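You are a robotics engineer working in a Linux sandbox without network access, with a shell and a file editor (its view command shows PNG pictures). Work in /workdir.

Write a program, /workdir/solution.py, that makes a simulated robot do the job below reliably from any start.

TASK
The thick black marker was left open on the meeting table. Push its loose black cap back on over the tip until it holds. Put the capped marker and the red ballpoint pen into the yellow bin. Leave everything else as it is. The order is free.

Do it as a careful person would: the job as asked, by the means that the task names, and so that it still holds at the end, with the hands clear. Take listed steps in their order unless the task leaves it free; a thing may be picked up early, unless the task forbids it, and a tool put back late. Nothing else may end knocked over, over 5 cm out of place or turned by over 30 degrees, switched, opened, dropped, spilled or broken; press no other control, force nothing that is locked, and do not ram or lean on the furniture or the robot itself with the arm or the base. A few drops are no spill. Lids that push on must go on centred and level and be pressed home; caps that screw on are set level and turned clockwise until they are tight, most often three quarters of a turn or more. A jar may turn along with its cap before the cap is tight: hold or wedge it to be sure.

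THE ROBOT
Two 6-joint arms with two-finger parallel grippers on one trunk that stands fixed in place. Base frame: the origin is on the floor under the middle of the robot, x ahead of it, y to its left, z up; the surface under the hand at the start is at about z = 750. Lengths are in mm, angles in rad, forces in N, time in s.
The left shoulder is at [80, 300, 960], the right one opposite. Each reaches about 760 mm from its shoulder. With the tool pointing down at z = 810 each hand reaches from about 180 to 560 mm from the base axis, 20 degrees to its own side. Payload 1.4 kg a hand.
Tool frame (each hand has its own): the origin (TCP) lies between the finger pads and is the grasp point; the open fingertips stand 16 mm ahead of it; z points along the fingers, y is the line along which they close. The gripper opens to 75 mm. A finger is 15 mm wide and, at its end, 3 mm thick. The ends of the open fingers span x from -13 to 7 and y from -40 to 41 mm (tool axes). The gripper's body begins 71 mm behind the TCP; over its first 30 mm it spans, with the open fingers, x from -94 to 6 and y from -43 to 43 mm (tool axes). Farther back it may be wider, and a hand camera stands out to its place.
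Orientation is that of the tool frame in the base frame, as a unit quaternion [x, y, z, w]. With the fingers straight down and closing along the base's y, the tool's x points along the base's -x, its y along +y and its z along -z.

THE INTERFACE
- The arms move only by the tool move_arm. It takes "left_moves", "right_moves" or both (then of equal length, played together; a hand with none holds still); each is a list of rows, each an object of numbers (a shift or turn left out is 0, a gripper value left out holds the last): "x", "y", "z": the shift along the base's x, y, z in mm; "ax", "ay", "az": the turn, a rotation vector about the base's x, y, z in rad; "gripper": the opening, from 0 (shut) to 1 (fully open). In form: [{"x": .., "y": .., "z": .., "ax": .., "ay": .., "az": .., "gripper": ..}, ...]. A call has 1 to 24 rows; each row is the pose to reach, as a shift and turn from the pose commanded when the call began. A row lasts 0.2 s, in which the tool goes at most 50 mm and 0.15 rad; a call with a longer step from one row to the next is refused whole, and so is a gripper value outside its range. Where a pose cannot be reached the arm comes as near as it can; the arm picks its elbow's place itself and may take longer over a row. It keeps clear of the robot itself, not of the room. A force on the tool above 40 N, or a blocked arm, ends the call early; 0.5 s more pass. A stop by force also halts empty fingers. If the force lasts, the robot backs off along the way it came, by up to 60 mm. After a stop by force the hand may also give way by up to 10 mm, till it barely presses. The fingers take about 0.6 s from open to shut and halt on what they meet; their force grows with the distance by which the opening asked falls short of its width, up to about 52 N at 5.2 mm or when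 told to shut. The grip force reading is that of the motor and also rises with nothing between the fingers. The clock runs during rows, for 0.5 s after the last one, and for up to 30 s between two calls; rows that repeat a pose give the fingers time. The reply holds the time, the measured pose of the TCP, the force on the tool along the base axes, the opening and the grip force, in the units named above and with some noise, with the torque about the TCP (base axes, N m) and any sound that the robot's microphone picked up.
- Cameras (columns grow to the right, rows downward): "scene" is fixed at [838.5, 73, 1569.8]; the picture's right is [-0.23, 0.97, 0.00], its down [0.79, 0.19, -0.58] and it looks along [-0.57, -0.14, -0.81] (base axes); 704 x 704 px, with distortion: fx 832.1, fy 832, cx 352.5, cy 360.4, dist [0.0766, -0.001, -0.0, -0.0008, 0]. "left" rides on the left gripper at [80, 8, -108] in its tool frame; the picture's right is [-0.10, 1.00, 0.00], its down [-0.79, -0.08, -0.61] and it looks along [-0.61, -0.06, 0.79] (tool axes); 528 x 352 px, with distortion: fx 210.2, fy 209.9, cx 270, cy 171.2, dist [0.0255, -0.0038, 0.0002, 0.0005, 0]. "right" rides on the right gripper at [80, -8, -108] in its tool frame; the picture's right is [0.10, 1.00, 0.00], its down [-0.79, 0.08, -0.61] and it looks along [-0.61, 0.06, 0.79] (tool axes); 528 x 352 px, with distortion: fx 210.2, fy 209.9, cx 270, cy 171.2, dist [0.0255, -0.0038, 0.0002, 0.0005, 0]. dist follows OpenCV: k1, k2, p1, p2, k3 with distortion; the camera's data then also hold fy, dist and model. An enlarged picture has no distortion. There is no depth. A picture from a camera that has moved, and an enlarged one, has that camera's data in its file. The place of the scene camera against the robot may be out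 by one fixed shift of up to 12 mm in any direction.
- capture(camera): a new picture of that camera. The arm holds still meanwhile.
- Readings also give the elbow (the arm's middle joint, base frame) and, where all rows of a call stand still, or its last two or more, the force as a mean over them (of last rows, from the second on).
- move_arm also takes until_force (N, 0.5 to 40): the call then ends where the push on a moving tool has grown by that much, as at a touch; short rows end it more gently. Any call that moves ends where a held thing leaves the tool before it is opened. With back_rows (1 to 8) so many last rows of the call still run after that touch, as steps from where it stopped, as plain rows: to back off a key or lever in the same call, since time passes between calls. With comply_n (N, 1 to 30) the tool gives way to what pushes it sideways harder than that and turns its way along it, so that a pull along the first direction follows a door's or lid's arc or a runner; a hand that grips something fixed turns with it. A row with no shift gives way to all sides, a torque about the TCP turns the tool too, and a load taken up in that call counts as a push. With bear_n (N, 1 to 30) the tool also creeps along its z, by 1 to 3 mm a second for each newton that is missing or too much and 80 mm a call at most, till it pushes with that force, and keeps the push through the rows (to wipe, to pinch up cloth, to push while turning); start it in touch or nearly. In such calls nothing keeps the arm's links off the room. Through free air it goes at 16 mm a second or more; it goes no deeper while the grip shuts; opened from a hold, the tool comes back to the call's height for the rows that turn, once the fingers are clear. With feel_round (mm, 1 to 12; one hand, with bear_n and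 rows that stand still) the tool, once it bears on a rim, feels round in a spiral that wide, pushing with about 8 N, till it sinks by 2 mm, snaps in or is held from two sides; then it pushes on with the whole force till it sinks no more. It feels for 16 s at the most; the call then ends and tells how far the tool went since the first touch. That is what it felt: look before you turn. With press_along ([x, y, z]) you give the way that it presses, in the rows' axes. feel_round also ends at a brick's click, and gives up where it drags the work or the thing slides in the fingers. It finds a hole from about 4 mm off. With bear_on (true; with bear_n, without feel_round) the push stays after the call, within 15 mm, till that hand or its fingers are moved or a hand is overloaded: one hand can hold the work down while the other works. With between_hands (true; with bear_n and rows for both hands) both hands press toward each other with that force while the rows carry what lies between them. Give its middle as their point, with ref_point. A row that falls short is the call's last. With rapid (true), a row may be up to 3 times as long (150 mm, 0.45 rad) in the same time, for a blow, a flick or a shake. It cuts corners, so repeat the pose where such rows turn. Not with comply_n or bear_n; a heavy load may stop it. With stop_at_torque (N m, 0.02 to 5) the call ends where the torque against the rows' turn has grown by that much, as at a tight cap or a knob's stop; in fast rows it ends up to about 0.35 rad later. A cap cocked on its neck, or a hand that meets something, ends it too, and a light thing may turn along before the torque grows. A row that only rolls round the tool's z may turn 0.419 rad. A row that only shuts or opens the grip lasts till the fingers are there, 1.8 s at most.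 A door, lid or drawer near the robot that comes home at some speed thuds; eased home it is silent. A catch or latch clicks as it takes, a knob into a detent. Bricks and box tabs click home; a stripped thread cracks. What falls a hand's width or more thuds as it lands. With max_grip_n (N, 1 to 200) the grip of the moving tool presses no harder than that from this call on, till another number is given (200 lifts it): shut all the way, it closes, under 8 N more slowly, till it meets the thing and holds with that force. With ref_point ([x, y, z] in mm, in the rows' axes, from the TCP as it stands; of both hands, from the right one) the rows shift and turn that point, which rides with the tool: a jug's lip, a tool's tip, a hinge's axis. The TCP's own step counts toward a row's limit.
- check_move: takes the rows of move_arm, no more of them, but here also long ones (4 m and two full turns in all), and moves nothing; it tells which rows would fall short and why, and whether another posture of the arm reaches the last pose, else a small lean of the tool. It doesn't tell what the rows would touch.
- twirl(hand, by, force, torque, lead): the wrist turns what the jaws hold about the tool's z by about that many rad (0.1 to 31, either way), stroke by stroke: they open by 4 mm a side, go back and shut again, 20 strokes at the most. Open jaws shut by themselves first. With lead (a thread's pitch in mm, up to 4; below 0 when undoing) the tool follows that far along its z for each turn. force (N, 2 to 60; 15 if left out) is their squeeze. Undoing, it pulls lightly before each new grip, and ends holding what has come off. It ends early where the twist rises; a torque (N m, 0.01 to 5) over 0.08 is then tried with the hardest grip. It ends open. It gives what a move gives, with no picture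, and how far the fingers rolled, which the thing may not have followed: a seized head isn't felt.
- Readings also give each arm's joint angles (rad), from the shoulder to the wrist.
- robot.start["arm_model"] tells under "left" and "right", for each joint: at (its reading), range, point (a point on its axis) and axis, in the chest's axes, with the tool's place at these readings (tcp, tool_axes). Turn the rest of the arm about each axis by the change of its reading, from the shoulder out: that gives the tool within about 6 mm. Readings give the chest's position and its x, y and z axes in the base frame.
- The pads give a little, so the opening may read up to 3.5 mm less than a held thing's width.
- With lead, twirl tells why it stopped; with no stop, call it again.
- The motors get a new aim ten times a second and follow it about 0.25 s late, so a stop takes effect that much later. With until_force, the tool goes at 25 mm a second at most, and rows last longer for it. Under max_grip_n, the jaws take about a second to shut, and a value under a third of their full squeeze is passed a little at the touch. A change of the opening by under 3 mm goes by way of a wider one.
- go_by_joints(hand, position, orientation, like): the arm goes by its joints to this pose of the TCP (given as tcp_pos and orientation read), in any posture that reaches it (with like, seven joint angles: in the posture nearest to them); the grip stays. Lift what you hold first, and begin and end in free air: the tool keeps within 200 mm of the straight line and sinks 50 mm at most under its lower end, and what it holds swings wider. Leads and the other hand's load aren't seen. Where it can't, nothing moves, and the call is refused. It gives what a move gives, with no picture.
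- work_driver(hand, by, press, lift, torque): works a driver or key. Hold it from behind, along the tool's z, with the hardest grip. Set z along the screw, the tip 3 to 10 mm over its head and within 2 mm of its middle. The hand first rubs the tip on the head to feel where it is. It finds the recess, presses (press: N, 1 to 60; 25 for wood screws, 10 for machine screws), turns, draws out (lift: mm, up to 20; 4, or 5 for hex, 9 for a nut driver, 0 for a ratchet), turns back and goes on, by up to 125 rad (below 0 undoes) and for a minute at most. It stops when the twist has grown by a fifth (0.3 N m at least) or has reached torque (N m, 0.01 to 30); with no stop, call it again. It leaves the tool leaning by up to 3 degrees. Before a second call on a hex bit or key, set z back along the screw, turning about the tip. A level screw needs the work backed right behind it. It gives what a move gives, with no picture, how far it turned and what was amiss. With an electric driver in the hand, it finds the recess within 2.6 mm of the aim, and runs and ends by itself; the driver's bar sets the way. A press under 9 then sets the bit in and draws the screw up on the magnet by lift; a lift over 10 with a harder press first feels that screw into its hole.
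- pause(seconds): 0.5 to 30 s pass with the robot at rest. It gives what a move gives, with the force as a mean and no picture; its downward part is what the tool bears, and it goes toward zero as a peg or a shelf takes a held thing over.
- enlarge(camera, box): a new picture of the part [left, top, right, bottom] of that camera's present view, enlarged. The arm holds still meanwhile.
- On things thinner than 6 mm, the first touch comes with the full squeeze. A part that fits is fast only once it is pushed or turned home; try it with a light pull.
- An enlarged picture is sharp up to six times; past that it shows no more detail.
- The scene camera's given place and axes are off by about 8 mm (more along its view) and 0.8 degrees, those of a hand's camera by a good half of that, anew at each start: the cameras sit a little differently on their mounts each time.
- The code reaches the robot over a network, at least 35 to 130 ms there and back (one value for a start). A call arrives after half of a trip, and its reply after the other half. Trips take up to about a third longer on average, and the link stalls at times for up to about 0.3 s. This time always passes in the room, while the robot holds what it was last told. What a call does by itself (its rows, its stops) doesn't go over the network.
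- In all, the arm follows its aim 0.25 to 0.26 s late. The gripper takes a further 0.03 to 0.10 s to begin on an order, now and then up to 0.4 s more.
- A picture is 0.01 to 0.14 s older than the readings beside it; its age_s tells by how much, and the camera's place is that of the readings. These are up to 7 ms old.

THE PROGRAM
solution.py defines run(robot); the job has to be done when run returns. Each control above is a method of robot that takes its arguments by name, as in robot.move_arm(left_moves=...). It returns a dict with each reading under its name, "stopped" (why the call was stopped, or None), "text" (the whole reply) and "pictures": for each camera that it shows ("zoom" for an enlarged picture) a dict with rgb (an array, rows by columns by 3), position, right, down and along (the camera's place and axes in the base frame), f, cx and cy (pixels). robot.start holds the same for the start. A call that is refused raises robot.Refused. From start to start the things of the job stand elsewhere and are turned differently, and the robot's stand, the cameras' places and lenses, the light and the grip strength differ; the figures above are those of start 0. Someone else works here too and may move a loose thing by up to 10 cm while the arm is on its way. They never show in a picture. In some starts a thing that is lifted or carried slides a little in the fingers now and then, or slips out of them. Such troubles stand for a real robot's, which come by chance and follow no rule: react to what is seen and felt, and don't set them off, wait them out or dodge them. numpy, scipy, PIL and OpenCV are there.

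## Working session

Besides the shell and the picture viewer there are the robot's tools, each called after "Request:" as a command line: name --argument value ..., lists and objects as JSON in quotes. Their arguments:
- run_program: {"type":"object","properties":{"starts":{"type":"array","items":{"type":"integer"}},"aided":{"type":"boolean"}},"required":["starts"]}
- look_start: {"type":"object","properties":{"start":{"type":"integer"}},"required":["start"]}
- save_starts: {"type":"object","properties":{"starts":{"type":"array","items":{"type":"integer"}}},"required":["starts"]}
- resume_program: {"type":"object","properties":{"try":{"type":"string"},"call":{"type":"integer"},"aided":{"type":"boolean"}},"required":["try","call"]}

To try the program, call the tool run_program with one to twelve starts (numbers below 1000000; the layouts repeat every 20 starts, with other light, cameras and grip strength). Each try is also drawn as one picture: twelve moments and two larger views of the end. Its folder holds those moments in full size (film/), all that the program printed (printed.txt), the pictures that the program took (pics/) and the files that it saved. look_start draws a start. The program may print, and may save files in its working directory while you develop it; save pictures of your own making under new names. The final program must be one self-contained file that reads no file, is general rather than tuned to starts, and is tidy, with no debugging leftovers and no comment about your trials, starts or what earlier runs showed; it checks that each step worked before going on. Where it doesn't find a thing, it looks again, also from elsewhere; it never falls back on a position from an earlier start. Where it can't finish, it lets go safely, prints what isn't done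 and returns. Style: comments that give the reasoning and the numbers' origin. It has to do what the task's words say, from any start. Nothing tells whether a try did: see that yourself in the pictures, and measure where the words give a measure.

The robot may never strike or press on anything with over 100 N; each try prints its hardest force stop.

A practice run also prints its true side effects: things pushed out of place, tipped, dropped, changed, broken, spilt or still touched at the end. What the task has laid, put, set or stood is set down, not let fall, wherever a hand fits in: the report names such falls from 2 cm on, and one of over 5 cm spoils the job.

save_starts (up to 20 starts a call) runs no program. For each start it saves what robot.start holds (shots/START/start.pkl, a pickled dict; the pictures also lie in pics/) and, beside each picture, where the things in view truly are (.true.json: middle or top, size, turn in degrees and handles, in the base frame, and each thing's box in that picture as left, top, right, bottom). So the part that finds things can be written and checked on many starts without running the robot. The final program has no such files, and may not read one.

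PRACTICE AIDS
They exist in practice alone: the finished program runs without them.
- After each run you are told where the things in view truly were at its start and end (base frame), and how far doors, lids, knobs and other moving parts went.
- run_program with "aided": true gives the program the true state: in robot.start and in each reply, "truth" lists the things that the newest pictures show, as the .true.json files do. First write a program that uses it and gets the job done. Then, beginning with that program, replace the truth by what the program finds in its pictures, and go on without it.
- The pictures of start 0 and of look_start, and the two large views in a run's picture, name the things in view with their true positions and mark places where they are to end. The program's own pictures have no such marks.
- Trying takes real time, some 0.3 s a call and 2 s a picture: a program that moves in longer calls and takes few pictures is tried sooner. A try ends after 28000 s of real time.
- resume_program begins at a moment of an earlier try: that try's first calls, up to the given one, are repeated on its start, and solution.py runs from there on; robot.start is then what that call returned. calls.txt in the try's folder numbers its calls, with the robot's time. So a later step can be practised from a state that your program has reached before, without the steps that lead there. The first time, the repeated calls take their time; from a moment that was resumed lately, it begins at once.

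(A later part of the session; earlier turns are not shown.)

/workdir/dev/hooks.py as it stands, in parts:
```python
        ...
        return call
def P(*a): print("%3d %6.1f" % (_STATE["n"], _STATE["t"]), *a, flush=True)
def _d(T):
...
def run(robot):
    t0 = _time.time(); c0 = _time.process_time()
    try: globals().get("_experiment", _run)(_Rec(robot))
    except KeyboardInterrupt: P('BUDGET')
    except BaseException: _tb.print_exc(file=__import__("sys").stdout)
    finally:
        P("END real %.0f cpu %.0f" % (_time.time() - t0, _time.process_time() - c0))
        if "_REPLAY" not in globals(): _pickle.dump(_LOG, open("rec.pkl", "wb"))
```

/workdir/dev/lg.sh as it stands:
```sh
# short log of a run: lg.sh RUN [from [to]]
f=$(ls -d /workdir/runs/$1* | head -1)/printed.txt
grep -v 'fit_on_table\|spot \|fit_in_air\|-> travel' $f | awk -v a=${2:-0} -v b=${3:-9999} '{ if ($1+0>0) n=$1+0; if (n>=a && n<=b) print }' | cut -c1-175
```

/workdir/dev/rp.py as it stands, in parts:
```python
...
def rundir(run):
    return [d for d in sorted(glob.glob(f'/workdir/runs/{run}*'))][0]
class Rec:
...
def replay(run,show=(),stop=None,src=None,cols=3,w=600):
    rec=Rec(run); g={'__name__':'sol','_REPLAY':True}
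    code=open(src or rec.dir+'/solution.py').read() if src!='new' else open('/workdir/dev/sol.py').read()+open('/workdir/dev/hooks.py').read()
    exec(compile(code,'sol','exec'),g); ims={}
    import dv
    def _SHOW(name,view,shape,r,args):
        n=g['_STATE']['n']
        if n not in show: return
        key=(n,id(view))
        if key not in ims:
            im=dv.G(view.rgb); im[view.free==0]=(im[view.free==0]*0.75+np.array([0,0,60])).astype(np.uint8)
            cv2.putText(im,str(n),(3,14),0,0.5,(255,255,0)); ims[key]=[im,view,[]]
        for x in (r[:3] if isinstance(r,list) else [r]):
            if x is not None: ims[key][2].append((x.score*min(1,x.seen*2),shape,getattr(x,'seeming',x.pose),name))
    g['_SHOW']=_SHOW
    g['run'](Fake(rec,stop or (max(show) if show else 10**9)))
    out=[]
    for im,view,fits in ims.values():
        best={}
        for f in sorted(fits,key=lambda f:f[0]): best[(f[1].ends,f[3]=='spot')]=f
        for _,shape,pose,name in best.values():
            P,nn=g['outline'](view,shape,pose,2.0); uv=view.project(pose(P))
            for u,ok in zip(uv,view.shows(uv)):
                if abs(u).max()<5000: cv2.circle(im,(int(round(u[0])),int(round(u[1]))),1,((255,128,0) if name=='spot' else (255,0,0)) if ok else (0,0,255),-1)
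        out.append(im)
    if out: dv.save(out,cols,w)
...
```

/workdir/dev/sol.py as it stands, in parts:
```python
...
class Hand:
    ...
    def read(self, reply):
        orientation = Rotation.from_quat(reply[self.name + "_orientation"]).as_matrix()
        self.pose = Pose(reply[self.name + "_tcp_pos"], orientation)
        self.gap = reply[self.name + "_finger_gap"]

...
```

Request:
run_program --starts '[1,3,4,7,8,9,10,11]' --aided true

```text
start 1: the program ran to its end; ended at 486 s after 400 calls; force stops 0; side effects: none; picture: runs/011_start1/film.png
truly, at the start (base frame, mm): permanent marker middle [369.0, 152.0, 758.0], turned -97.0 degrees; parts bin middle [601.0, -35.0, 805.0], turned 9.0 degrees; ballpoint pen middle [424.0, -187.0, 755.0], turned -70.0 degrees; red pen button middle [358.0, -212.0, 755.0], slid to -0.0 (shut 0.0, open 5.0); pencil middle [510.0, 219.0, 754.0], turned -85.0 degrees; marker cap middle [351.0, -50.0, 771.0], turned -90.0 degrees; ballpoint pen middle [620.0, 645.0, 755.0], turned 169.0 degrees
truly, at the end (base frame, mm): permanent marker middle [351.0, 117.0, 759.0], turned -10.0 degrees; parts bin middle [602.0, -34.0, 805.0], turned 9.0 degrees; ballpoint pen middle [619.0, 2.0, 761.0], turned -94.0 degrees; marker cap middle [343.0, 63.0, 758.0], turned 170.0 degrees; pencil middle [510.0, 219.0, 754.0], turned -85.0 degrees; red pen button middle [549.0, 6.0, 761.0], slid to -0.0 (shut 0.0, open 5.0); cable box lid middle [756.0, -50.0, 748.0], turned to -0.0 degrees (shut 0.0, open 105.0)
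truly, parts that move: red pen button slides from 0 (shut) to 5 (open) mm: -0 at the start, -0 to -0 on the way, -0 at the end; cable box lid turns from 0 (shut) to 105 (open) degrees: -0 at the start, -0 to -0 on the way, -0 at the end
_on_table black (-68, 75.0) 0.91/1.00 [348.4 122.4 754.2] hd-99 el0 v [-0.1  0.1 -0.3 -0.1  0.1 -0.1]
383  467.3         fit_on_table black (-68, 75.0) 0.91/1.00 [348.8 122.3 754.7] hd-99 el0 v [-1.6  1.5 -3.7  0.1  0.4  0.2]
383  467.3         fit_on_table black (-68, 75.0) 0.64/1.00 [346.6 115.8 753.7] hd80 el0 v [-0.7  0.3 -0.8  0.1 -0.4  0.2]
383  467.3         fit_on_table black (-68, 75.0) 0.64/1.00 [346.8 114.7 755.4] hd80 el0 v [-2.3  0.8 -3.   0.2  0.8  0.2]
383  467.3         fit_on_table black (-68, 68.0) 0.77/1.00 [348.4 123.1 754.4] hd-100 el0 v [-0.1  0.7  0.2 -0.1 -0.9  0. ]
383  467.3   -> confirm True [348.4 122.4 754.2] hd-99 el0 TRUE [350.0, 117.0, 759.0] yaw -10.0 tilt 90
383  467.3 pick marker left grasp [-2.0 0.0 7.6] hd180 el0 lim 99
384  469.7   -> travel left [352.0 122.3 821.6] hd80 lean1 off 6.2
385  469.7         fit_on_table yellow (0, 0) 0.92/1.00 [609.9 -25.9 743.6] hd9 el0 v [-0.3  5.4 -0.7  0.1 -0.3 -0. ]
386  469.7         fit_on_table black (-68, 75.0) 0.93/1.00 [348.4 123.3 753.1] hd-99 el0 v [-0.   0.9 -1.   0.1 -0.  -0.2]
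386  469.7   -> track 0.93 [348.4 123.3 753.1] hd-99 el0 TRUE [350.0, 117.0, 759.0] yaw -10.0 tilt 90
389  472.5         fit_on_table black (-68, 75.0) 0.90/1.00 [349.1 121.4 752.0] hd-100 el0 v [ 0.6 -1.8 -1.1 -0.2 -0.4 -0.1]
389  472.5   -> track 0.90 [349.1 121.4 752.0] hd-100 el0 TRUE [350.0, 117.0, 759.0] yaw -10.0 tilt 90
391  475.8   -> touch_down [351.5 123.1 766.3] hd80 lean0 vs goal [ 2.1 -0.3  6.7] F [-0.5, -0.1, 5.7]
392  477.0   -> grip left 16.0
394  478.8         fit_in_air black (-68, 75.0) 0.96/0.75 [343.3 123.0 791.4] hd-100 el0 v [ 0.8  0.3  0.4 -0.8 -0.4]
394  478.8   -> check_grasp left True grasp [-3.0 0.3 13.8] hd-179 el0 held [343.3 123.0 791.4] hd-100 el0 TRUE [342.0, 119.0, 798.0] yaw -11.0 tilt 90
394  478.8 lay_down left .
395  480.7   -> travel left [356.3 118.8 837.4] hd80 lean1 off 12.5
396  480.7         fit_on_table yellow (0, 0) 0.92/1.00 [609.8 -25.8 743.6] hd9 el0 v [-0.3  5.6 -0.7  0.1 -0.3 -0. ]
397  480.7         fit_in_air black (-68, 75.0) 0.96/0.77 [356.4 115.7 823.4] hd-99 el0 v [ 0.1 -0.  -0.1 -0.1  0.1]
397  480.7   -> check_grasp left True grasp [-3.0 0.3 14.0] hd-179 el0 held [356.4 115.7 823.4] hd-99 el0 TRUE [355.0, 113.0, 831.0] yaw -11.0 tilt 90
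399  484.6   -> touch_down [350.4 122.3 766.0] hd80 lean1 vs goal [ 0.3 -0.5 -6.4] F [-0.2, 0.8, 4.6]
399  484.6 let_go left 0.0
400  485.8   -> grip left 29.8
400  485.8 BUDGET
400  485.8 END real 916 cpu 53

start 3: the program ran to its end; ended at 538 s after 400 calls; force stops 0; side effects: none; picture: runs/011_start3/film.png
truly, at the start (base frame, mm): permanent marker middle [369.0, 102.0, 758.0], turned -97.0 degrees; parts bin middle [617.0, -105.0, 805.0], turned 4.0 degrees; ballpoint pen middle [424.0, -237.0, 755.0], turned -70.0 degrees; red pen button middle [358.0, -262.0, 755.0], slid to -0.0 (shut 0.0, open 5.0); pencil middle [510.0, 169.0, 754.0], turned -85.0 degrees; marker cap middle [351.0, -100.0, 771.0], turned -90.0 degrees; ballpoint pen middle [620.0, 595.0, 755.0], turned 169.0 degrees; cable box lid middle [756.0, -100.0, 748.0], turned to -0.0 degrees (shut 0.0, open 105.0)
truly, at the end (base frame, mm): permanent marker middle [295.0, 125.0, 759.0], turned -12.0 degrees; parts bin middle [616.0, -108.0, 805.0], turned 5.0 degrees; ballpoint pen middle [625.0, -72.0, 761.0], turned -99.0 degrees; marker cap middle [285.0, 71.0, 758.0], turned 168.0 degrees; pencil middle [510.0, 169.0, 754.0], turned -85.0 degrees; cable box lid middle [756.0, -100.0, 748.0], turned to -0.0 degrees (shut 0.0, open 105.0)
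truly, parts that move: red pen button slides from 0 (shut) to 5 (open) mm: -0 at the start, -0 to -0 on the way, -0 at the end; cable box lid turns from 0 (shut) to 105 (open) degrees: -0 at the start, -0 to -0 on the way, -0 at the end; white pen button slides from 0 (shut) to 5 (open) mm: -0 at the start, -0 to -0 on the way, -0 at the end
.3  0.2]
385  523.0   -> check_grasp left True grasp [-2.1 0.1 13.1] hd179 el-1 held [287.4 124.7 798.2] hd-100 el0 TRUE [293.0, 131.0, 803.0] yaw -14.0 tilt 91
385  523.0 lay_down left .
386  524.6   -> travel left [294.6 119.2 833.6] hd79 lean0 off 8.7
387  524.6         fit_on_table yellow (0, 0) 0.90/1.00 [612.1 -105.9 752.9] hd4 el0 v [-0.2 -2.1  0.2  0.7 -0.   0. ]
388  524.6         fit_in_air black (-68, 75.0) 0.98/0.75 [294.5 117.1 820.4] hd-100 el1 v [-0.   0.1 -0.1 -0.1  0.1]
388  524.6   -> check_grasp left True grasp [-2.1 0.2 13.2] hd179 el-1 held [294.5 117.1 820.4] hd-100 el1 TRUE [299.0, 124.0, 825.0] yaw -13.0 tilt 90
390  528.5   -> touch_down [289.0 119.4 767.9] hd80 lean0 vs goal [-1.2 -2.4 -3.8] F [-0.8, 0.8, 5.1]
390  528.5 let_go left 0.0
391  530.2   -> grip left 30.1
392  532.0   -> let_go [284.7 123.6 811.3] hd80 lean2
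392  532.0 put_away marker
392  532.0 find marker
393  532.0         spot black (-68, 75.0) 0.83/0.87 [291.6 119.2 756.6] hd-99 el0 v [-0.5  2.8 -1.8 -3.6 -0.5  0.2]
393  532.0         fit_on_table black (-68, 75.0) 0.89/0.87 [291.5 119.2 756.5] hd-99 el0 v [-0.1  0.  -0.1 -0.  -0.6  0.1]
393  532.0         fit_on_table black (-68, 75.0) 0.89/0.87 [291.3 119.2 756.7] hd-99 el0 v [ 2.4  1.7 -1.7  0.  -0.5 -0.1]
393  532.0         fit_on_table black (-68, 75.0) 0.63/0.99 [289.7 112.3 757.0] hd80 el0 v [-0.7  0.   0.3 -0.4 -0.6  0.2]
393  532.0         fit_on_table black (-68, 75.0) 0.61/0.99 [288.9 111.6 758.2] hd80 el0 v [ 1.2  1.  -0.2  0.2  0.3 -0.2]
393  532.0         fit_on_table black (-68, 68.0) 0.76/0.93 [291.5 119.8 757.0] hd-99 el0 v [ 0.1  0.6  0.5  0.  -1.2  0.2]
393  532.0   -> confirm True [291.5 119.2 756.5] hd-99 el0 TRUE [295.0, 125.0, 759.0] yaw -12.0 tilt 90
393  532.0 pick marker left grasp [-2.0 0.0 7.6] hd180 el0 lim 99
394  534.1   -> travel left [291.6 120.3 820.3] hd80 lean0 off 1.5
395  534.1         fit_on_table yellow (0, 0) 0.90/1.00 [612.2 -105.8 752.9] hd4 el0 v [-0.1 -2.   0.2  0.7 -0.   0. ]
396  534.1         fit_on_table black (-68, 75.0) 0.91/1.00 [292.4 119.8 756.1] hd-99 el0 v [ 0.9  0.6 -0.4  0.1 -0.8  0. ]
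396  534.1   -> track 0.91 [292.4 119.8 756.1] hd-99 el0 TRUE [295.0, 125.0, 759.0] yaw -12.0 tilt 90
399  536.8         fit_on_table black (-68, 75.0) 0.88/1.00 [291.5 119.0 754.1] hd-99 el0 v [-0.9 -0.8 -2.  -0.1 -1.4  0. ]
399  536.8   -> track 0.88 [291.5 119.0 754.1] hd-99 el0 TRUE [295.0, 125.0, 759.0] yaw -12.0 tilt 90
400  537.9 BUDGET
400  537.9 END real 1027 cpu 51

start 4: the program ran to its end; ended at 242 s after 174 calls; force stops 0; side effects: none; picture: runs/011_start4/film.png
truly, at the start (base frame, mm): permanent marker middle [369.0, 152.0, 758.0], turned -97.0 degrees; parts bin middle [591.0, -94.0, 805.0], turned -93.0 degrees; ballpoint pen middle [424.0, -187.0, 755.0], turned -70.0 degrees; red pen button middle [358.0, -212.0, 755.0], slid to -0.0 (shut 0.0, open 5.0); pencil middle [510.0, 219.0, 754.0], turned -85.0 degrees; marker cap middle [351.0, -50.0, 771.0], turned -90.0 degrees; ballpoint pen middle [620.0, 645.0, 755.0], turned 169.0 degrees
truly, at the end (base frame, mm): permanent marker middle [609.0, -91.0, 765.0], turned -8.0 degrees; parts bin middle [586.0, -94.0, 805.0], turned -94.0 degrees; ballpoint pen middle [622.0, -93.0, 761.0], turned -9.0 degrees; pencil middle [510.0, 219.0, 754.0], turned -85.0 degrees; marker cap middle [602.0, -145.0, 765.0], turned -8.0 degrees; red pen button middle [612.0, -163.0, 761.0], slid to -0.0 (shut 0.0, open 5.0); ballpoint pen middle [620.0, 645.0, 755.0], turned 169.0 degrees
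truly, parts that move: red pen button slides from 0 (shut) to 5 (open) mm: -0 at the start, -0 to -0 on the way, -0 at the end; cable box lid turns from 0 (shut) to 105 (open) degrees: -0 at the start, -0 to -0 on the way, -0 at the end
.78 [379.5 133.5 762.8] hd-97 el0 TRUE [383.0, 119.0, 759.0] yaw -9.0 tilt 90
157  216.7   -> touch_down [376.1 92.7 774.1] hd-96 lean25 vs goal [2.  2.  3.1] F [-2.3, -2.7, 5.4]
158  217.8   -> grip right 15.9
160  219.6         fit_in_air black (-68, 75.0) 0.88/0.80 [377.2 129.1 793.6] hd-96 el0 v [2.6 0.2 1.2 0.7 0.2]
160  219.6         fit_in_air black (-68, 75.0) 0.88/0.80 [377.2 129.2 793.6] hd-96 el0 v [2.6 0.3 1.2 0.7 0.2]
160  219.6   -> check_grasp right True grasp [-31.0 0.2 27.0] hd0 el-23 held [377.2 129.1 793.6] hd-96 el0 TRUE [381.0, 113.0, 787.0] yaw -13.0 tilt 88
160  219.6 put_away marker
160  219.6    place_in_bin right [-8.1 21.3 18.4] hd-4 el3 room 20.4
161  225.2   -> travel right [576.5 -166.4 936.2] hd-91 lean24 off 15.3
162  225.2         fit_on_table yellow (0, 0) 0.95/0.79 [588.2 -90.2 750.4] hd-93 el0 v [-6.  -1.  -0.7 -0.5  0.1 -0.1]
163  225.2         fit_in_air black (-68, 75.0) 0.92/0.80 [583.3 -127.7 922.1] hd-96 el2 v [-0.6  0.   0.4 -0.1 -0.1]
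163  225.2   -> check_grasp right True grasp [-31.4 0.2 27.5] hd0 el-23 held [583.3 -127.7 922.1] hd-96 el2 TRUE [581.0, -135.0, 920.0] yaw -12.0 tilt 87
164  225.2         fit_on_table yellow (0, 0) 0.87/0.72 [590.3 -89.6 753.4] hd-92 el0 v [-1.1  0.6  0.1  0.1 -0.  -0.5]
170  234.4   -> touch_down [611.0 -118.9 788.9] hd-91 lean24 vs goal [5.8 1.9 2.3] F [6.3, 1.1, 4.6]
170  234.4 let_go right 1.0
171  235.9   -> grip right 29.6
172  237.9   -> let_go [569.5 -170.5 896.8] hd-92 lean22
172  237.9 put_away marker
172  237.9 find marker
173  237.9         spot black (-68, 75.0) 0.98/1.00 [614.9 -84.6 766.3] hd-96 el0 v [ -2.7 -12.    1.9  -0.7   0.8  -0.4]
173  237.9         fit_on_table black (-68, 75.0) 0.95/1.00 [614.7 -84.5 768.7] hd-96 el0 v [-0.2  0.   2.3  0.2  0.3 -0.3]
173  237.9         fit_on_table black (-68, 75.0) 0.96/1.00 [616.1 -84.6 766.2] hd-96 el0 v [-2.2 -4.4  1.8  0.4  1.   0.1]
173  237.9         fit_on_table black (-68, 75.0) 0.79/1.00 [614.0 -92.0 767.1] hd82 el0 v [-0.1 -0.5  0.7 -1.1  0.6 -0.2]
173  237.9         fit_on_table black (-68, 75.0) 0.79/1.00 [615.4 -91.7 765.2] hd82 el0 v [-2.  -4.5  0.8 -0.7  1.   0.2]
173  237.9         fit_on_table black (-68, 68.0) 0.76/1.00 [617.0 -81.2 767.0] hd-94 el0 v [ 1.   3.4  0.8  2.   0.1 -0.3]
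173  237.9   -> confirm True [616.1 -84.6 766.2] hd-96 el0 TRUE [609.0, -91.0, 765.0] yaw -8.0 tilt 90
173  237.9 recover
174  242.4   -> travel right [399.9 -300.3 896.6] hd-179 lean1 off 12.2
174  242.4 END real 506 cpu 26

start 7: the program ran to its end; ended at 230 s after 173 calls; force stops 0; side effects: none; picture: runs/011_start7/film.png
truly, at the start (base frame, mm): permanent marker middle [369.0, 152.0, 758.0], turned -97.0 degrees; parts bin middle [542.0, -11.0, 805.0], turned 0.0 degrees; ballpoint pen middle [424.0, -187.0, 755.0], turned -70.0 degrees; red pen button middle [358.0, -212.0, 755.0], slid to -0.0 (shut 0.0, open 5.0); pencil middle [510.0, 219.0, 754.0], turned -85.0 degrees; marker cap middle [351.0, -50.0, 771.0], turned -90.0 degrees; ballpoint pen middle [620.0, 645.0, 755.0], turned 169.0 degrees
truly, at the end (base frame, mm): permanent marker middle [544.0, -16.0, 765.0], turned 78.0 degrees; parts bin middle [541.0, -11.0, 805.0], turned 0.0 degrees; ballpoint pen middle [548.0, 20.0, 761.0], turned -95.0 degrees; pencil middle [510.0, 219.0, 754.0], turned -85.0 degrees; red pen button middle [478.0, 24.0, 761.0], slid to -0.0 (shut 0.0, open 5.0); marker cap middle [597.0, -27.0, 764.0], turned -102.0 degrees
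truly, parts that move: red pen button slides from 0 (shut) to 5 (open) mm: -0 at the start, -0 to -0 on the way, -0 at the end; cable box lid turns from 0 (shut) to 105 (open) degrees: -0 at the start, -0 to -0 on the way, -0 at the end
it_in_air black (-68, 75.0) 0.94/0.73 [308.7 162.3 800.5] hd-98 el-1 v [1.2 0.2 1.1 0.5 0.6]
157  205.6   -> check_grasp left True grasp [-37.7 0.6 21.0] hd179 el16 held [308.7 162.3 800.5] hd-98 el-1 TRUE [309.0, 160.0, 804.0] yaw -12.0 tilt 90
157  205.6 put_away marker
157  205.6    place_in_bin left [-2.2 -6.6 19.9] hd-11 el-4 room 12.5
158  212.0   -> travel left [483.3 21.1 917.6] hd168 lean13 off 10.0
159  212.0         fit_on_table yellow (0, 0) 0.91/0.72 [544.0 -19.1 743.8] hd0 el0 v [-2.  -0.  -0.1  0.2 -0.  -0.1]
160  212.0         fit_in_air black (-68, 75.0) 0.93/0.72 [523.8 11.4 905.1] hd-12 el-3 v [ 0.4 -0.  -0.3 -0.3 -0.2]
160  212.0   -> check_grasp left True grasp [-38.0 0.4 21.2] hd179 el16 held [523.8 11.4 905.1] hd-12 el-3 TRUE [521.0, 10.0, 906.0] yaw 67.0 tilt 93
161  212.0         fit_on_table yellow (0, 0) 0.85/0.69 [543.8 -6.4 745.4] hd1 el0 v [-2.6 -5.8  3.9  1.3 -1.7  0.2]
169  223.1   -> touch_down [505.1 -7.9 776.0] hd170 lean14 vs goal [ 4.1 -3.1 -2.3] F [-4.2, 3.8, 2.1]
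169  223.1 let_go left 1.0
170  224.3   -> grip left 30.0
171  226.3   -> let_go [470.9 16.1 889.0] hd170 lean11
171  226.3 put_away marker
171  226.3 find marker
172  226.3         spot black (-68, 75.0) 0.81/1.00 [553.0 -12.7 765.1] hd-10 el0 v [ 4.2 -1.8  0.7  1.6 -0.2 -0.3]
172  226.3         spot black (-68, 75.0) 0.53/0.80 [537.8 -5.9 762.7] hd-159 el0 v [16.6 -5.  -1.7 -3.9 -0.1  1. ]
172  226.3         fit_on_table black (-68, 75.0) 0.62/1.00 [553.0 -12.7 765.7] hd-10 el0 v [ 0.  -0.   0.5  0.  -0.1 -0.2]
172  226.3         fit_on_table black (-68, 75.0) 0.34/0.80 [537.7 -6.3 761.7] hd-159 el0 v [-0.1 -0.3 -1.   0.1 -0.1  0.7]
172  226.3         fit_on_table black (-68, 75.0) 0.65/1.00 [548.6 -14.4 764.0] hd-11 el0 v [ 2.5  2.  -0.4 -0.5  0.9  1.1]
172  226.3         fit_on_table black (-68, 75.0) 0.67/1.00 [560.4 -15.5 764.6] hd167 el0 v [ 0.5 -1.5 -0.5 -1.8 -0.4 -0.2]
172  226.3         fit_on_table black (-68, 75.0) 0.33/0.78 [530.6 -8.5 762.4] hd19 el0 v [-0.5 -0.1 -0.3 -0.8 -0.1  0.4]
172  226.3         fit_on_table black (-68, 75.0) 0.52/1.00 [553.6 -16.3 763.3] hd169 el0 v [ 0.6  1.3 -1.1 -0.1  0.7  0.6]
172  226.3         fit_on_table black (-68, 68.0) 0.63/1.00 [553.2 -15.0 763.5] hd169 el0 v [-7.3  0.5 -1.1  1.5  0.2  0.7]
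172  226.3   -> confirm True [560.4 -15.5 764.6] hd167 el0 TRUE [544.0, -16.0, 765.0] yaw 78.0 tilt 90
172  226.3 recover
173  229.7   -> travel left [399.1 301.0 893.9] hd-179 lean0 off 9.0
173  229.7 END real 476 cpu 26

start 8: the program ran to its end; ended at 242 s after 174 calls; force stops 0; side effects: none; picture: runs/011_start8/film.png
truly, at the start (base frame, mm): permanent marker middle [369.0, 152.0, 758.0], turned -97.0 degrees; parts bin middle [620.0, -154.0, 805.0], turned 108.0 degrees; ballpoint pen middle [424.0, -187.0, 755.0], turned -70.0 degrees; red pen button middle [358.0, -212.0, 755.0], slid to -0.0 (shut 0.0, open 5.0); pencil middle [510.0, 219.0, 754.0], turned -85.0 degrees; marker cap middle [351.0, -50.0, 771.0], turned -90.0 degrees; ballpoint pen middle [620.0, 645.0, 755.0], turned 169.0 degrees
truly, at the end (base frame, mm): permanent marker middle [652.0, -154.0, 765.0], turned 17.0 degrees; parts bin middle [616.0, -156.0, 805.0], turned 109.0 degrees; ballpoint pen middle [663.0, -145.0, 761.0], turned 18.0 degrees; pencil middle [510.0, 219.0, 754.0], turned -85.0 degrees; red pen button middle [686.0, -211.0, 761.0], slid to -0.0 (shut 0.0, open 5.0); marker cap middle [634.0, -103.0, 764.0], turned 17.0 degrees
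truly, parts that move: red pen button slides from 0 (shut) to 5 (open) mm: -0 at the start, -0 to -0 on the way, -0 at the end; cable box lid turns from 0 (shut) to 105 (open) degrees: -0 at the start, -0 to -0 on the way, -0 at the end
0.5 47.5 759.6] hd-121 el0 TRUE [449.0, 42.0, 759.0] yaw 149.0 tilt 90
156  213.3   -> touch_down [428.2 11.5 769.8] hd-121 lean14 vs goal [-0.1 -0.3  1.8] F [-2.2, -2.3, 5.6]
157  214.5   -> grip right 18.4
159  216.3         fit_in_air black (-68, 75.0) 0.89/0.81 [444.9 43.0 789.5] hd-122 el2 v [0.3 0.6 0.4 0.2 0.2]
159  216.3         fit_in_air black (-68, 75.0) 0.87/0.90 [445.7 46.9 786.9] hd-121 el0 v [-3.6  2.   4.6 -2.3  0.2]
159  216.3   -> check_grasp right True grasp [-37.4 0.5 21.4] hd0 el-15 held [444.9 43.0 789.5] hd-122 el2 TRUE [444.0, 37.0, 788.0] yaw 154.0 tilt 88
159  216.3 put_away marker
159  216.3    place_in_bin right [-8.1 -32.3 23.2] hd-1 el7 room 19.1
160  224.0   -> travel right [579.4 -99.2 932.1] hd101 lean22 off 12.8
161  224.0         fit_on_table yellow (0, 0) 0.84/0.86 [619.5 -154.6 737.2] hd106 el0 v [-5.1  2.9 -0.1 -0.1 -0.1 -0.2]
162  224.0         fit_in_air black (-68, 75.0) 0.90/0.90 [596.6 -136.9 917.8] hd106 el6 v [-0.6  1.2  0.4  0.2  0.3]
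162  224.0   -> check_grasp right True grasp [-37.9 1.4 22.1] hd0 el-15 held [596.6 -136.9 917.8] hd106 el6 TRUE [593.0, -135.0, 919.0] yaw 25.0 tilt 83
163  224.0         fit_on_table yellow (0, 0) 0.82/0.75 [618.1 -157.4 747.5] hd107 el0 v [ 1.1 -7.   0.3 -0.4  0.1 -0.5]
170  234.4   -> touch_down [637.7 -117.2 785.8] hd101 lean23 vs goal [3.3 0.4 0.4] F [-1.3, -0.2, 2.9]
170  234.4 let_go right 1.0
171  235.6   -> grip right 32.5
172  237.6   -> let_go [580.3 -111.9 899.7] hd101 lean21
172  237.6 put_away marker
172  237.6 find marker
173  237.6         spot black (-68, 75.0) 0.97/1.00 [653.6 -153.6 764.7] hd107 el0 v [ 1.5  4.2  0.3 -0.8  0.3 -0.1]
173  237.6         fit_on_table black (-68, 75.0) 0.94/1.00 [653.8 -153.5 764.9] hd107 el0 v [0.2 0.1 0.1 0.1 0.3 0. ]
173  237.6         fit_on_table black (-68, 75.0) 0.94/1.00 [653.9 -153.6 765.0] hd107 el0 v [-1.   1.2  0.6  0.6  0.3  0.1]
173  237.6         fit_on_table black (-68, 75.0) 0.81/1.00 [652.1 -146.8 764.6] hd-72 el0 v [ 0.6  0.1 -0.1  0.2  0.4  0. ]
173  237.6         fit_on_table black (-68, 75.0) 0.81/1.00 [652.4 -146.6 764.5] hd-72 el0 v [-0.5  1.5  0.1  0.8  0.3  0.1]
173  237.6         fit_on_table black (-68, 68.0) 0.81/1.00 [654.3 -154.0 765.2] hd106 el0 v [ 0.4 -0.5  0.3 -0.4  0.5  0.1]
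173  237.6   -> confirm True [653.9 -153.6 765.0] hd107 el0 TRUE [652.0, -154.0, 765.0] yaw 17.0 tilt 90
173  237.6 recover
174  241.6   -> travel right [394.8 -301.7 891.2] hd179 lean0 off 7.2
174  241.6 END real 486 cpu 24

start 9: the program ran to its end; ended at 254 s after 185 calls; force stops 0; side effects: none; picture: runs/011_start9/film.png
truly, at the start (base frame, mm): permanent marker middle [319.0, 152.0, 758.0], turned -97.0 degrees; parts bin middle [489.0, -22.0, 805.0], turned -87.0 degrees; ballpoint pen middle [374.0, -187.0, 755.0], turned -70.0 degrees; pencil middle [460.0, 219.0, 754.0], turned -85.0 degrees; red pen button middle [308.0, -212.0, 755.0], slid to -0.0 (shut 0.0, open 5.0); marker cap middle [301.0, -50.0, 771.0], turned -90.0 degrees; ballpoint pen middle [570.0, 645.0, 755.0], turned 169.0 degrees; cable box lid middle [706.0, -50.0, 748.0], turned to -0.0 degrees (shut 0.0, open 105.0); white pen button middle [688.0, 605.0, 755.0], slid to -0.0 (shut 0.0, open 5.0)
truly, at the end (base frame, mm): permanent marker middle [485.0, -20.0, 765.0], turned -10.0 degrees; parts bin middle [493.0, -22.0, 805.0], turned -87.0 degrees; ballpoint pen middle [521.0, -11.0, 761.0], turned -4.0 degrees; pencil middle [460.0, 219.0, 754.0], turned -85.0 degrees; marker cap middle [478.0, -74.0, 764.0], turned 170.0 degrees; red pen button middle [517.0, -82.0, 761.0], slid to -0.0 (shut 0.0, open 5.0); cable box lid middle [706.0, -50.0, 748.0], turned to -0.0 degrees (shut 0.0, open 105.0)
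truly, parts that move: red pen button slides from 0 (shut) to 5 (open) mm: -0 at the start, -0 to -0 on the way, -0 at the end; cable box lid turns from 0 (shut) to 105 (open) degrees: -0 at the start, -0 to -0 on the way, -0 at the end; white pen button slides from 0 (shut) to 5 (open) mm: -0 at the start, -0 to -0 on the way, -0 at the end
 162.3 761.1] hd-101 el0 TRUE [284.0, 159.0, 758.0] yaw -11.0 tilt 90
170  230.9   -> touch_down [279.9 146.7 773.0] hd-101 lean15 vs goal [1.3 3.  3.5] F [-0.4, -3.0, 5.1]
171  232.2   -> grip right 15.6
173  234.0         fit_in_air black (-68, 75.0) 0.84/0.81 [278.5 156.6 792.0] hd-101 el1 v [-0.3 -0.7 -0.9  0.1  0.2]
173  234.0         fit_in_air black (-68, 75.0) 0.85/0.81 [278.5 156.2 792.6] hd-101 el1 v [ 0.1 -0.8 -1.5  0.4  0.1]
173  234.0   -> check_grasp right True grasp [-12.7 -0.7 14.8] hd0 el-15 held [278.5 156.6 792.0] hd-101 el1 TRUE [279.0, 154.0, 788.0] yaw -14.0 tilt 88
173  234.0 put_away marker
173  234.0    place_in_bin right [-9.6 -2.5 15.0] hd-9 el0 room 19.2
174  238.6   -> travel right [485.5 -64.4 911.0] hd-98 lean15 off 3.4
175  238.6         fit_on_table yellow (0, 0) 0.95/0.76 [487.6 -16.4 746.2] hd-87 el0 v [-2.5  1.4 -1.7 -0.2 -0.  -0.1]
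176  238.6         fit_in_air black (-68, 75.0) 0.96/0.81 [487.9 -48.5 900.3] hd-97 el0 v [ 0.2  0.1 -0.2  0.2 -0.1]
176  238.6   -> check_grasp right True grasp [-12.6 -0.6 14.6] hd0 el-15 held [487.9 -48.5 900.3] hd-97 el0 TRUE [488.0, -49.0, 902.0] yaw -8.0 tilt 90
177  238.6         fit_on_table yellow (0, 0) 0.94/0.46 [487.3 -24.0 749.2] hd-88 el0 v [-1.6 -3.8  2.3 -0.2 -0.1 -0.5]
181  245.8   -> touch_down [482.9 -29.0 773.9] hd-98 lean16 vs goal [ 0.7  1.4 -0.9] F [1.8, 0.4, 4.2]
181  245.8 let_go right 1.0
182  247.4   -> grip right 29.6
183  249.5   -> let_go [478.2 -70.0 883.4] hd-99 lean15
183  249.5 put_away marker
183  249.5 find marker
184  249.5         spot black (-68, 75.0) 0.97/0.99 [486.2 -19.7 764.7] hd-99 el0 v [ 1.6 -6.6  0.3 -3.6 -0.5  0.3]
184  249.5         fit_on_table black (-68, 75.0) 0.95/0.98 [486.0 -19.6 764.6] hd-99 el0 v [-0.1  0.1 -0.1 -0.  -0.5  0.2]
184  249.5         fit_on_table black (-68, 75.0) 0.87/1.00 [486.3 -10.9 763.8] hd-99 el0 v [ 1.1  2.  -0.6 -1.6 -2.3  0.1]
184  249.5         fit_on_table black (-68, 75.0) 0.83/0.96 [484.4 -26.4 763.7] hd79 el0 v [-0.6  0.1 -0.9 -0.8 -0.4  0.3]
184  249.5         fit_on_table black (-68, 75.0) 0.79/0.99 [484.4 -17.9 761.9] hd80 el0 v [ 0.2  2.  -2.5 -2.  -1.8  0.3]
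184  249.5         fit_on_table black (-68, 68.0) 0.80/1.00 [484.4 -19.9 764.9] hd-100 el0 v [-1.6 -0.3  0.3 -1.1 -0.5  0.1]
184  249.5   -> confirm True [486.0 -19.6 764.6] hd-99 el0 TRUE [485.0, -20.0, 765.0] yaw -10.0 tilt 90
184  249.5 recover
185  253.5   -> travel right [402.3 -297.1 897.5] hd-178 lean1 off 13.9
185  253.5 END real 512 cpu 30

start 10: the program ran to its end; ended at 308 s after 199 calls; force stops 0; side effects: none; picture: runs/011_start10/film.png
truly, at the start (base frame, mm): permanent marker middle [369.0, 202.0, 758.0], turned -97.0 degrees; parts bin middle [557.0, -6.0, 805.0], turned -4.0 degrees; ballpoint pen middle [424.0, -137.0, 755.0], turned -70.0 degrees; pencil middle [510.0, 269.0, 754.0], turned -85.0 degrees; red pen button middle [358.0, -162.0, 755.0], slid to -0.0 (shut 0.0, open 5.0); marker cap middle [351.0, 0.0, 771.0], turned -90.0 degrees
truly, at the end (base frame, mm): permanent marker middle [570.0, -6.0, 765.0], turned 107.0 degrees; parts bin middle [579.0, 23.0, 805.0], turned -6.0 degrees; ballpoint pen middle [424.0, -137.0, 755.0], turned -70.0 degrees; pencil middle [510.0, 269.0, 754.0], turned -85.0 degrees; red pen button middle [358.0, -162.0, 755.0], slid to -0.0 (shut 0.0, open 5.0); marker cap middle [622.0, 11.0, 764.0], turned -73.0 degrees
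truly, parts that move: red pen button slides from 0 (shut) to 5 (open) mm: -0 at the start, -0 to -0 on the way, -0 at the end; cable box lid turns from 0 (shut) to 105 (open) degrees: -0 at the start, -0 to -0 on the way, -0 at the end
.8] hd178 el-2 held [554.6 47.6 911.7] hd15 el7 TRUE [551.0, 60.0, 907.0] yaw 108.0 tilt 87
186  290.1         fit_on_table yellow (0, 0) 0.67/0.71 [590.1 4.1 751.0] hd-7 el0 v [  8.8 -15.5   2.1  -0.4  -1.5  -2.5]
186  290.1 put_away marker
186  290.1    place_in_bin left [-8.1 -29.5 20.3] hd24 el4 room 7.4
187  292.7   -> travel left [513.0 28.1 901.7] hd-165 lean26 off 12.9
188  292.7         fit_on_table yellow (0, 0) 0.88/0.65 [578.3 20.1 751.4] hd-4 el0 v [ 0.5 -0.5  0.4  0.   0.   0. ]
189  292.7         fit_in_air black (-68, 75.0) 0.97/0.65 [552.8 34.0 894.3] hd15 el4 v [-0.1 -0.3  0.1 -0.  -0.7]
189  292.7   -> check_grasp left True grasp [-39.7 0.4 9.7] hd179 el-2 held [552.8 34.0 894.3] hd15 el4 TRUE [547.0, 45.0, 884.0] yaw 107.0 tilt 91
190  292.7         fit_on_table yellow (0, 0) 0.83/0.66 [585.1 7.6 755.0] hd-7 el0 v [-4.9  3.5  3.9 -0.2 -2.7 -5.7]
195  300.7   -> touch_down [534.0 -27.0 780.2] hd-164 lean26 vs goal [ 0.4  0.1 -2.1] F [-11.3, 6.3, 3.2]
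195  300.7 let_go left 1.0
196  301.8   -> grip left 29.7
197  304.2   -> let_go [509.0 36.8 897.0] hd-164 lean25
197  304.2 put_away marker
197  304.2 find marker
198  304.2         spot black (-68, 75.0) 0.81/1.00 [596.4 -24.5 764.5] hd13 el0 v [-1.4 -0.4  0.1  2.  -0.   0.1]
198  304.2         spot black (-68, 75.0) 0.63/1.00 [554.8 -26.0 764.4] hd3 el0 v [13.3 -3.  -0.   9.1 -0.1  0.2]
198  304.2         fit_on_table black (-68, 75.0) 0.64/1.00 [591.6 -24.5 765.2] hd13 el0 v [-4.8 -0.   0.7 -0.1  0.2 -0.7]
198  304.2         fit_on_table black (-68, 75.0) 0.44/0.91 [554.6 -27.2 764.1] hd5 el0 v [-0.2 -1.2 -0.3  2.4 -0.4  0.5]
198  304.2         fit_on_table black (-68, 75.0) 0.45/1.00 [571.6 -22.8 765.1] hd15 el0 v [-2.2 -2.3  0.7 -1.5 -0.9 -0.1]
198  304.2         fit_on_table black (-68, 75.0) 0.61/1.00 [602.7 -24.0 764.9] hd-167 el0 v [-0.5 -1.2  0.4 -1.8 -0.4 -0.6]
198  304.2         fit_on_table black (-68, 75.0) 0.37/0.89 [561.5 -27.1 764.2] hd-174 el0 v [-0.3 -1.5 -0.1  2.1 -0.5  0.4]
198  304.2         fit_on_table black (-68, 75.0) 0.44/1.00 [580.4 -21.0 764.0] hd-163 el0 v [-0.1 -2.5 -0.4  0.1 -0.9  0.8]
198  304.2         fit_on_table black (-68, 68.0) 0.62/1.00 [592.8 -27.3 764.5] hd11 el0 v [ 1.2 -2.7 -0.7 -2.2  0.2 -0.3]
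198  304.2   -> confirm True [591.6 -24.5 765.2] hd13 el0 TRUE [570.0, -6.0, 765.0] yaw 107.0 tilt 90
198  304.2 recover
199  307.5   -> travel left [397.6 300.7 891.5] hd179 lean0 off 6.8
Not done: the pen is not in the bin.
199  307.5 END real 585 cpu 43

start 11: the program ran to its end; ended at 218 s after 164 calls; force stops 0; side effects: none; picture: runs/011_start11/film.png
truly, at the start (base frame, mm): permanent marker middle [319.0, 102.0, 758.0], turned -97.0 degrees; parts bin middle [532.0, -18.0, 805.0], turned -9.0 degrees; ballpoint pen middle [374.0, -237.0, 755.0], turned -70.0 degrees; red pen button middle [308.0, -262.0, 755.0], slid to -0.0 (shut 0.0, open 5.0); pencil middle [460.0, 169.0, 754.0], turned -85.0 degrees; marker cap middle [301.0, -100.0, 771.0], turned -90.0 degrees; ballpoint pen middle [570.0, 595.0, 755.0], turned 169.0 degrees; cable box lid middle [706.0, -100.0, 748.0], turned to -0.0 degrees (shut 0.0, open 105.0); clear pen button middle [584.0, 665.0, 755.0], slid to -0.0 (shut 0.0, open 5.0); ballpoint pen middle [657.0, 618.0, 755.0], turned 26.0 degrees
truly, at the end (base frame, mm): permanent marker middle [525.0, -52.0, 765.0], turned -113.0 degrees; parts bin middle [531.0, -22.0, 805.0], turned -9.0 degrees; ballpoint pen middle [532.0, 25.0, 761.0], turned -109.0 degrees; pencil middle [460.0, 169.0, 754.0], turned -85.0 degrees; marker cap middle [574.0, -75.0, 764.0], turned -113.0 degrees; cable box lid middle [706.0, -100.0, 748.0], turned to -0.0 degrees (shut 0.0, open 105.0)
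truly, parts that move: red pen button slides from 0 (shut) to 5 (open) mm: -0 at the start, -0 to -0 on the way, -0 at the end; cable box lid turns from 0 (shut) to 105 (open) degrees: -0 at the start, -0 to -0 on the way, -0 at the end; clear pen button slides from 0 (shut) to 5 (open) mm: -0 at the start, -0 to -0 on the way, -0 at the end
ue grasp [-43.9 0.7 26.0] hd179 el14 held [235.0 167.9 805.2] hd-99 el0 TRUE [236.0, 169.0, 809.0] yaw 170.0 tilt 90
151  195.7 put_away marker
151  195.7    place_in_bin left [-4.4 -30.1 18.5] hd-14 el-3 room 15.4
152  201.6   -> travel left [471.4 26.2 924.4] hd158 lean15 off 8.2
153  201.6         fit_on_table yellow (0, 0) 0.81/0.71 [542.4 -18.2 742.7] hd-8 el0 v [ 3.  -2.7  1.8 -0.1  0.1  0.2]
154  201.6         fit_in_air black (-68, 75.0) 0.86/0.71 [515.0 4.6 908.0] hd-23 el-2 v [ 0.3  0.  -0.2 -0.1 -0.2]
154  201.6         fit_in_air black (-68, 75.0) 0.86/0.71 [515.1 4.6 907.9] hd-23 el-2 v [ 0.4  0.  -0.3 -0.2 -0.2]
154  201.6   -> check_grasp left True grasp [-44.1 0.5 26.2] hd179 el14 held [515.0 4.6 908.0] hd-23 el-2 TRUE [514.0, 6.0, 911.0] yaw -115.0 tilt 91
155  201.6         fit_on_table yellow (0, 0) 0.81/0.77 [530.1 -20.0 748.9] hd-8 el0 v [ -4.6 -18.2   2.   -0.1  -0.    0.2]
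160  211.1   -> touch_down [482.0 -31.4 779.2] hd159 lean16 vs goal [ 4.4 -3.7 -5.3] F [-1.7, 1.6, 1.9]
160  211.1 let_go left 1.0
161  212.3   -> grip left 29.8
162  214.3   -> let_go [458.4 7.5 891.1] hd159 lean13
162  214.3 put_away marker
162  214.3 find marker
163  214.3         spot black (-68, 75.0) 0.82/1.00 [528.5 -51.7 764.2] hd-23 el0 v [-3.8 -1.8 -0.2  1.   0.4  1.3]
163  214.3         spot black (-68, 75.0) 0.52/1.00 [487.7 -27.9 764.3] hd-119 el0 v [-9.8 -2.4 -0.1  0.3 -0.3  0.3]
163  214.3         fit_on_table black (-68, 75.0) 0.63/1.00 [528.5 -51.8 763.9] hd-23 el0 v [-0.  -0.1 -0.3  0.   0.4  1.2]
163  214.3         fit_on_table black (-68, 75.0) 0.30/1.00 [487.5 -28.0 764.3] hd-119 el0 v [-0.2 -0.1 -0.  -0.1 -0.3  0.2]
163  214.3         fit_on_table black (-68, 75.0) 0.63/1.00 [528.0 -52.7 764.1] hd-22 el0 v [ 2.2  0.4 -0.3  0.2  0.8  1. ]
163  214.3         fit_on_table black (-68, 75.0) 0.51/1.00 [533.6 -54.5 763.8] hd156 el0 v [-1.3 -0.1 -0.4 -0.2  0.2  0.9]
163  214.3         fit_on_table black (-68, 75.0) 0.32/1.00 [483.5 -34.5 763.9] hd60 el0 v [-0.7 -0.5 -0.5  0.3  0.   0.3]
163  214.3         fit_on_table black (-68, 75.0) 0.51/1.00 [531.9 -54.8 763.9] hd156 el0 v [-0.2  1.  -0.5  0.   0.6  0.4]
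163  214.3         fit_on_table black (-68, 68.0) 0.72/1.00 [538.9 -56.0 763.7] hd-23 el0 v [10.4 -4.2 -0.2 -0.8  0.1  0. ]
163  214.3   -> confirm True [528.5 -51.8 763.9] hd-23 el0 TRUE [525.0, -52.0, 765.0] yaw -113.0 tilt 90
163  214.3 recover
164  217.7   -> travel left [398.3 301.2 892.4] hd-179 lean0 off 7.2
164  217.7 END real 486 cpu 27
```

```bash
cd /workdir && python3 - <<'EOF'
def sub(f,a,b):
    s=open(f).read(); assert s.count(a)==1,(f,a,s.count(a)); open(f,'w').write(s.replace(a,b))
sub('dev/hooks.py','''def P(*a): print("%3d %6.1f" % (_STATE["n"], _STATE["t"]), *a, flush=True)''',
'''_print = print; _F = None if "_REPLAY" in globals() else open("log.txt", "w")
def P(*a): _print("%3d %6.1f" % (_STATE["n"], _STATE["t"]), *a, flush=True, file=_F)
def print(*a, **k):
    P(*a)
    if _F: _print(_STATE["n"], *a, flush=True)''')
sub('dev/hooks.py','''P('BUDGET')''','''print('BUDGET')''')
sub('dev/lg.sh','''f=$(ls -d /workdir/runs/$1* | head -1)/printed.txt''','''d=$(ls -d /workdir/runs/$1* | head -1); [ -d /workdir/runs/$1 ] && d=/workdir/runs/$1; f=$d/log.txt; [ -f $f ] || f=$d/printed.txt''')
sub('dev/rp.py','''    return [d for d in sorted''','''    if os.path.isdir('/workdir/runs/'+run): return '/workdir/runs/'+run
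    return [d for d in sorted''')
EOF
grep -H "Setback\|Not done\|!!" runs/011_*/printed.txt | cut -c6-150; bash dev/lg.sh 011_start10 0 60
```

```text
011_start1/printed.txt:125  170.3    !! move_arm None ['heard: snap']
011_start10/printed.txt:Setback: the pen is no longer where it was.
011_start10/printed.txt:Setback: the left hand has no free way.
011_start10/printed.txt:Setback: the pen is no longer where it was.
011_start10/printed.txt:Setback: the pen is no longer where it was.
011_start10/printed.txt:Setback: the pen is no longer where it was.
011_start10/printed.txt:Setback: the pen is no longer where it was.
011_start10/printed.txt:Setback: the pen is no longer where it was.
011_start10/printed.txt:Setback: the pen is no longer where it was.
011_start10/printed.txt:Setback: the left hand has no free way.
011_start10/printed.txt:Setback: the bin has been moved.
011_start10/printed.txt:157  247.5    !! move_arm None ['heard: snap']
011_start10/printed.txt:Not done: the pen is not in the bin.
011_start11/printed.txt:123  153.6    !! move_arm None ['heard: snap']
011_start3/printed.txt:Setback: the fingers did not close on the cap.
011_start3/printed.txt:Setback: no hand can get at the cap.
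011_start3/printed.txt:244  360.4    !! move_arm None ['heard: snap']
011_start4/printed.txt:125  164.3    !! move_arm None ['heard: snap']
011_start4/printed.txt:Setback: the marker is no longer where it was.
011_start7/printed.txt:133  166.7    !! move_arm None ['heard: snap']
011_start8/printed.txt:Setback: the bin has been moved.
011_start8/printed.txt:130  174.9    !! move_arm None ['heard: snap']
011_start9/printed.txt:Setback: the marker is no longer where it was.
011_start9/printed.txt:Setback: the marker is no longer where it was.
011_start9/printed.txt:Setback: the marker is no longer where it was.
011_start9/printed.txt:146  189.6    !! move_arm None ['heard: snap']
  0    0.0 find_bin
  1    0.0 overlook [589. -16. 817.] 190.0
  4    8.1   -> find_bin [545.4 -29.0 748.9] hd-6 el0 TRUE [557.0, -6.0, 805.0] yaw -4.0 tilt 0
  4    8.1 put_away pen
  4    8.1 find pen
  8   15.8 overlook [ 385. -165.  755.]
 11   19.0   -> confirm True [426.8 -137.6 754.1] hd16 el0 TRUE [424.0, -137.0, 755.0] yaw -70.0 tilt 90
 11   19.0 pick pen left grasp [12.7 -0.0 21.9] hd0 el28 lim 99
Setback: the pen is no longer where it was.
 16   33.4 recover
 16   33.4 put_away pen
 16   33.4 find pen
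 17   33.4   -> confirm True [411.9 -165.4 755.6] hd17 el0 TRUE [424.0, -137.0, 755.0] yaw -70.0 tilt 90
 17   33.4 pick pen right grasp [-37.5 0.0 22.2] hd180 el14 lim 16
Setback: the left hand has no free way.
 17   33.4 recover
 17   33.4 put_away pen
 17   33.4 find pen
 18   33.4   -> confirm True [411.8 -165.4 755.7] hd17 el0 TRUE [424.0, -137.0, 755.0] yaw -70.0 tilt 90
 18   33.4 pick pen right grasp [-37.5 0.0 22.2] hd180 el14 lim 16
Setback: the pen is no longer where it was.
 23   48.4 recover
 23   48.4 put_away pen
 23   48.4 find pen
 24   48.4   -> confirm True [424.9 -136.9 755.4] hd16 el0 TRUE [424.0, -137.0, 755.0] yaw -70.0 tilt 90
 24   48.4 pick pen left grasp [12.7 -0.0 21.9] hd0 el28 lim 99
Setback: the pen is no longer where it was.
 29   61.2 recover
 29   61.2 put_away pen
 29   61.2 find pen
 30   61.2   -> confirm True [411.7 -166.0 756.0] hd17 el0 TRUE [424.0, -137.0, 755.0] yaw -70.0 tilt 90
 30   61.2 pick pen right grasp [-37.5 0.0 22.2] hd180 el14 lim 16
Setback: the pen is no longer where it was.
 35   74.5 recover
 35   74.5 put_away pen
 35   74.5 find pen
 36   74.5   -> confirm True [424.3 -136.0 755.3] hd17 el0 TRUE [424.0, -137.0, 755.0] yaw -70.0 tilt 90
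 36   74.5 pick pen left grasp [12.7 -0.0 21.9] hd0 el28 lim 99
Setback: the pen is no longer where it was.
 41   88.5 recover
 41   88.5 put_away pen
 41   88.5 find pen
 42   88.5   -> confirm True [411.2 -165.4 755.3] hd17 el0 TRUE [424.0, -137.0, 755.0] yaw -70.0 tilt 90
 42   88.5 pick pen right grasp [-37.5 0.0 22.2] hd180 el14 lim 16
Setback: the pen is no longer where it was.
 47  101.2 recover
 47  101.2 put_away pen
 47  101.2 find pen
 48  101.2   -> confirm True [424.6 -136.3 755.5] hd17 el0 TRUE [424.0, -137.0, 755.0] yaw -70.0 tilt 90
 48  101.2 pick pen left grasp [12.7 -0.0 21.9] hd0 el28 lim 99
Setback: the pen is no longer where it was.
 53  114.2 recover
 53  114.2 put_cap_on
 53  114.2 find marker
Setback: the left hand has no free way.
 53  114.2 recover
 53  114.2 put_cap_on
 53  114.2 find marker
Setback: the bin has been moved.
 56  124.2 recover
 56  124.2 find_bin
 57  124.2 overlook [563.  -3. 814.] 190.0
 60  132.1   -> find_bin [581.3 19.6 748.9] hd-6 el0 TRUE [580.0, 20.0, 805.0] yaw -5.0 tilt 0
 60  132.1 put_cap_on
 60  132.1 find marker
```

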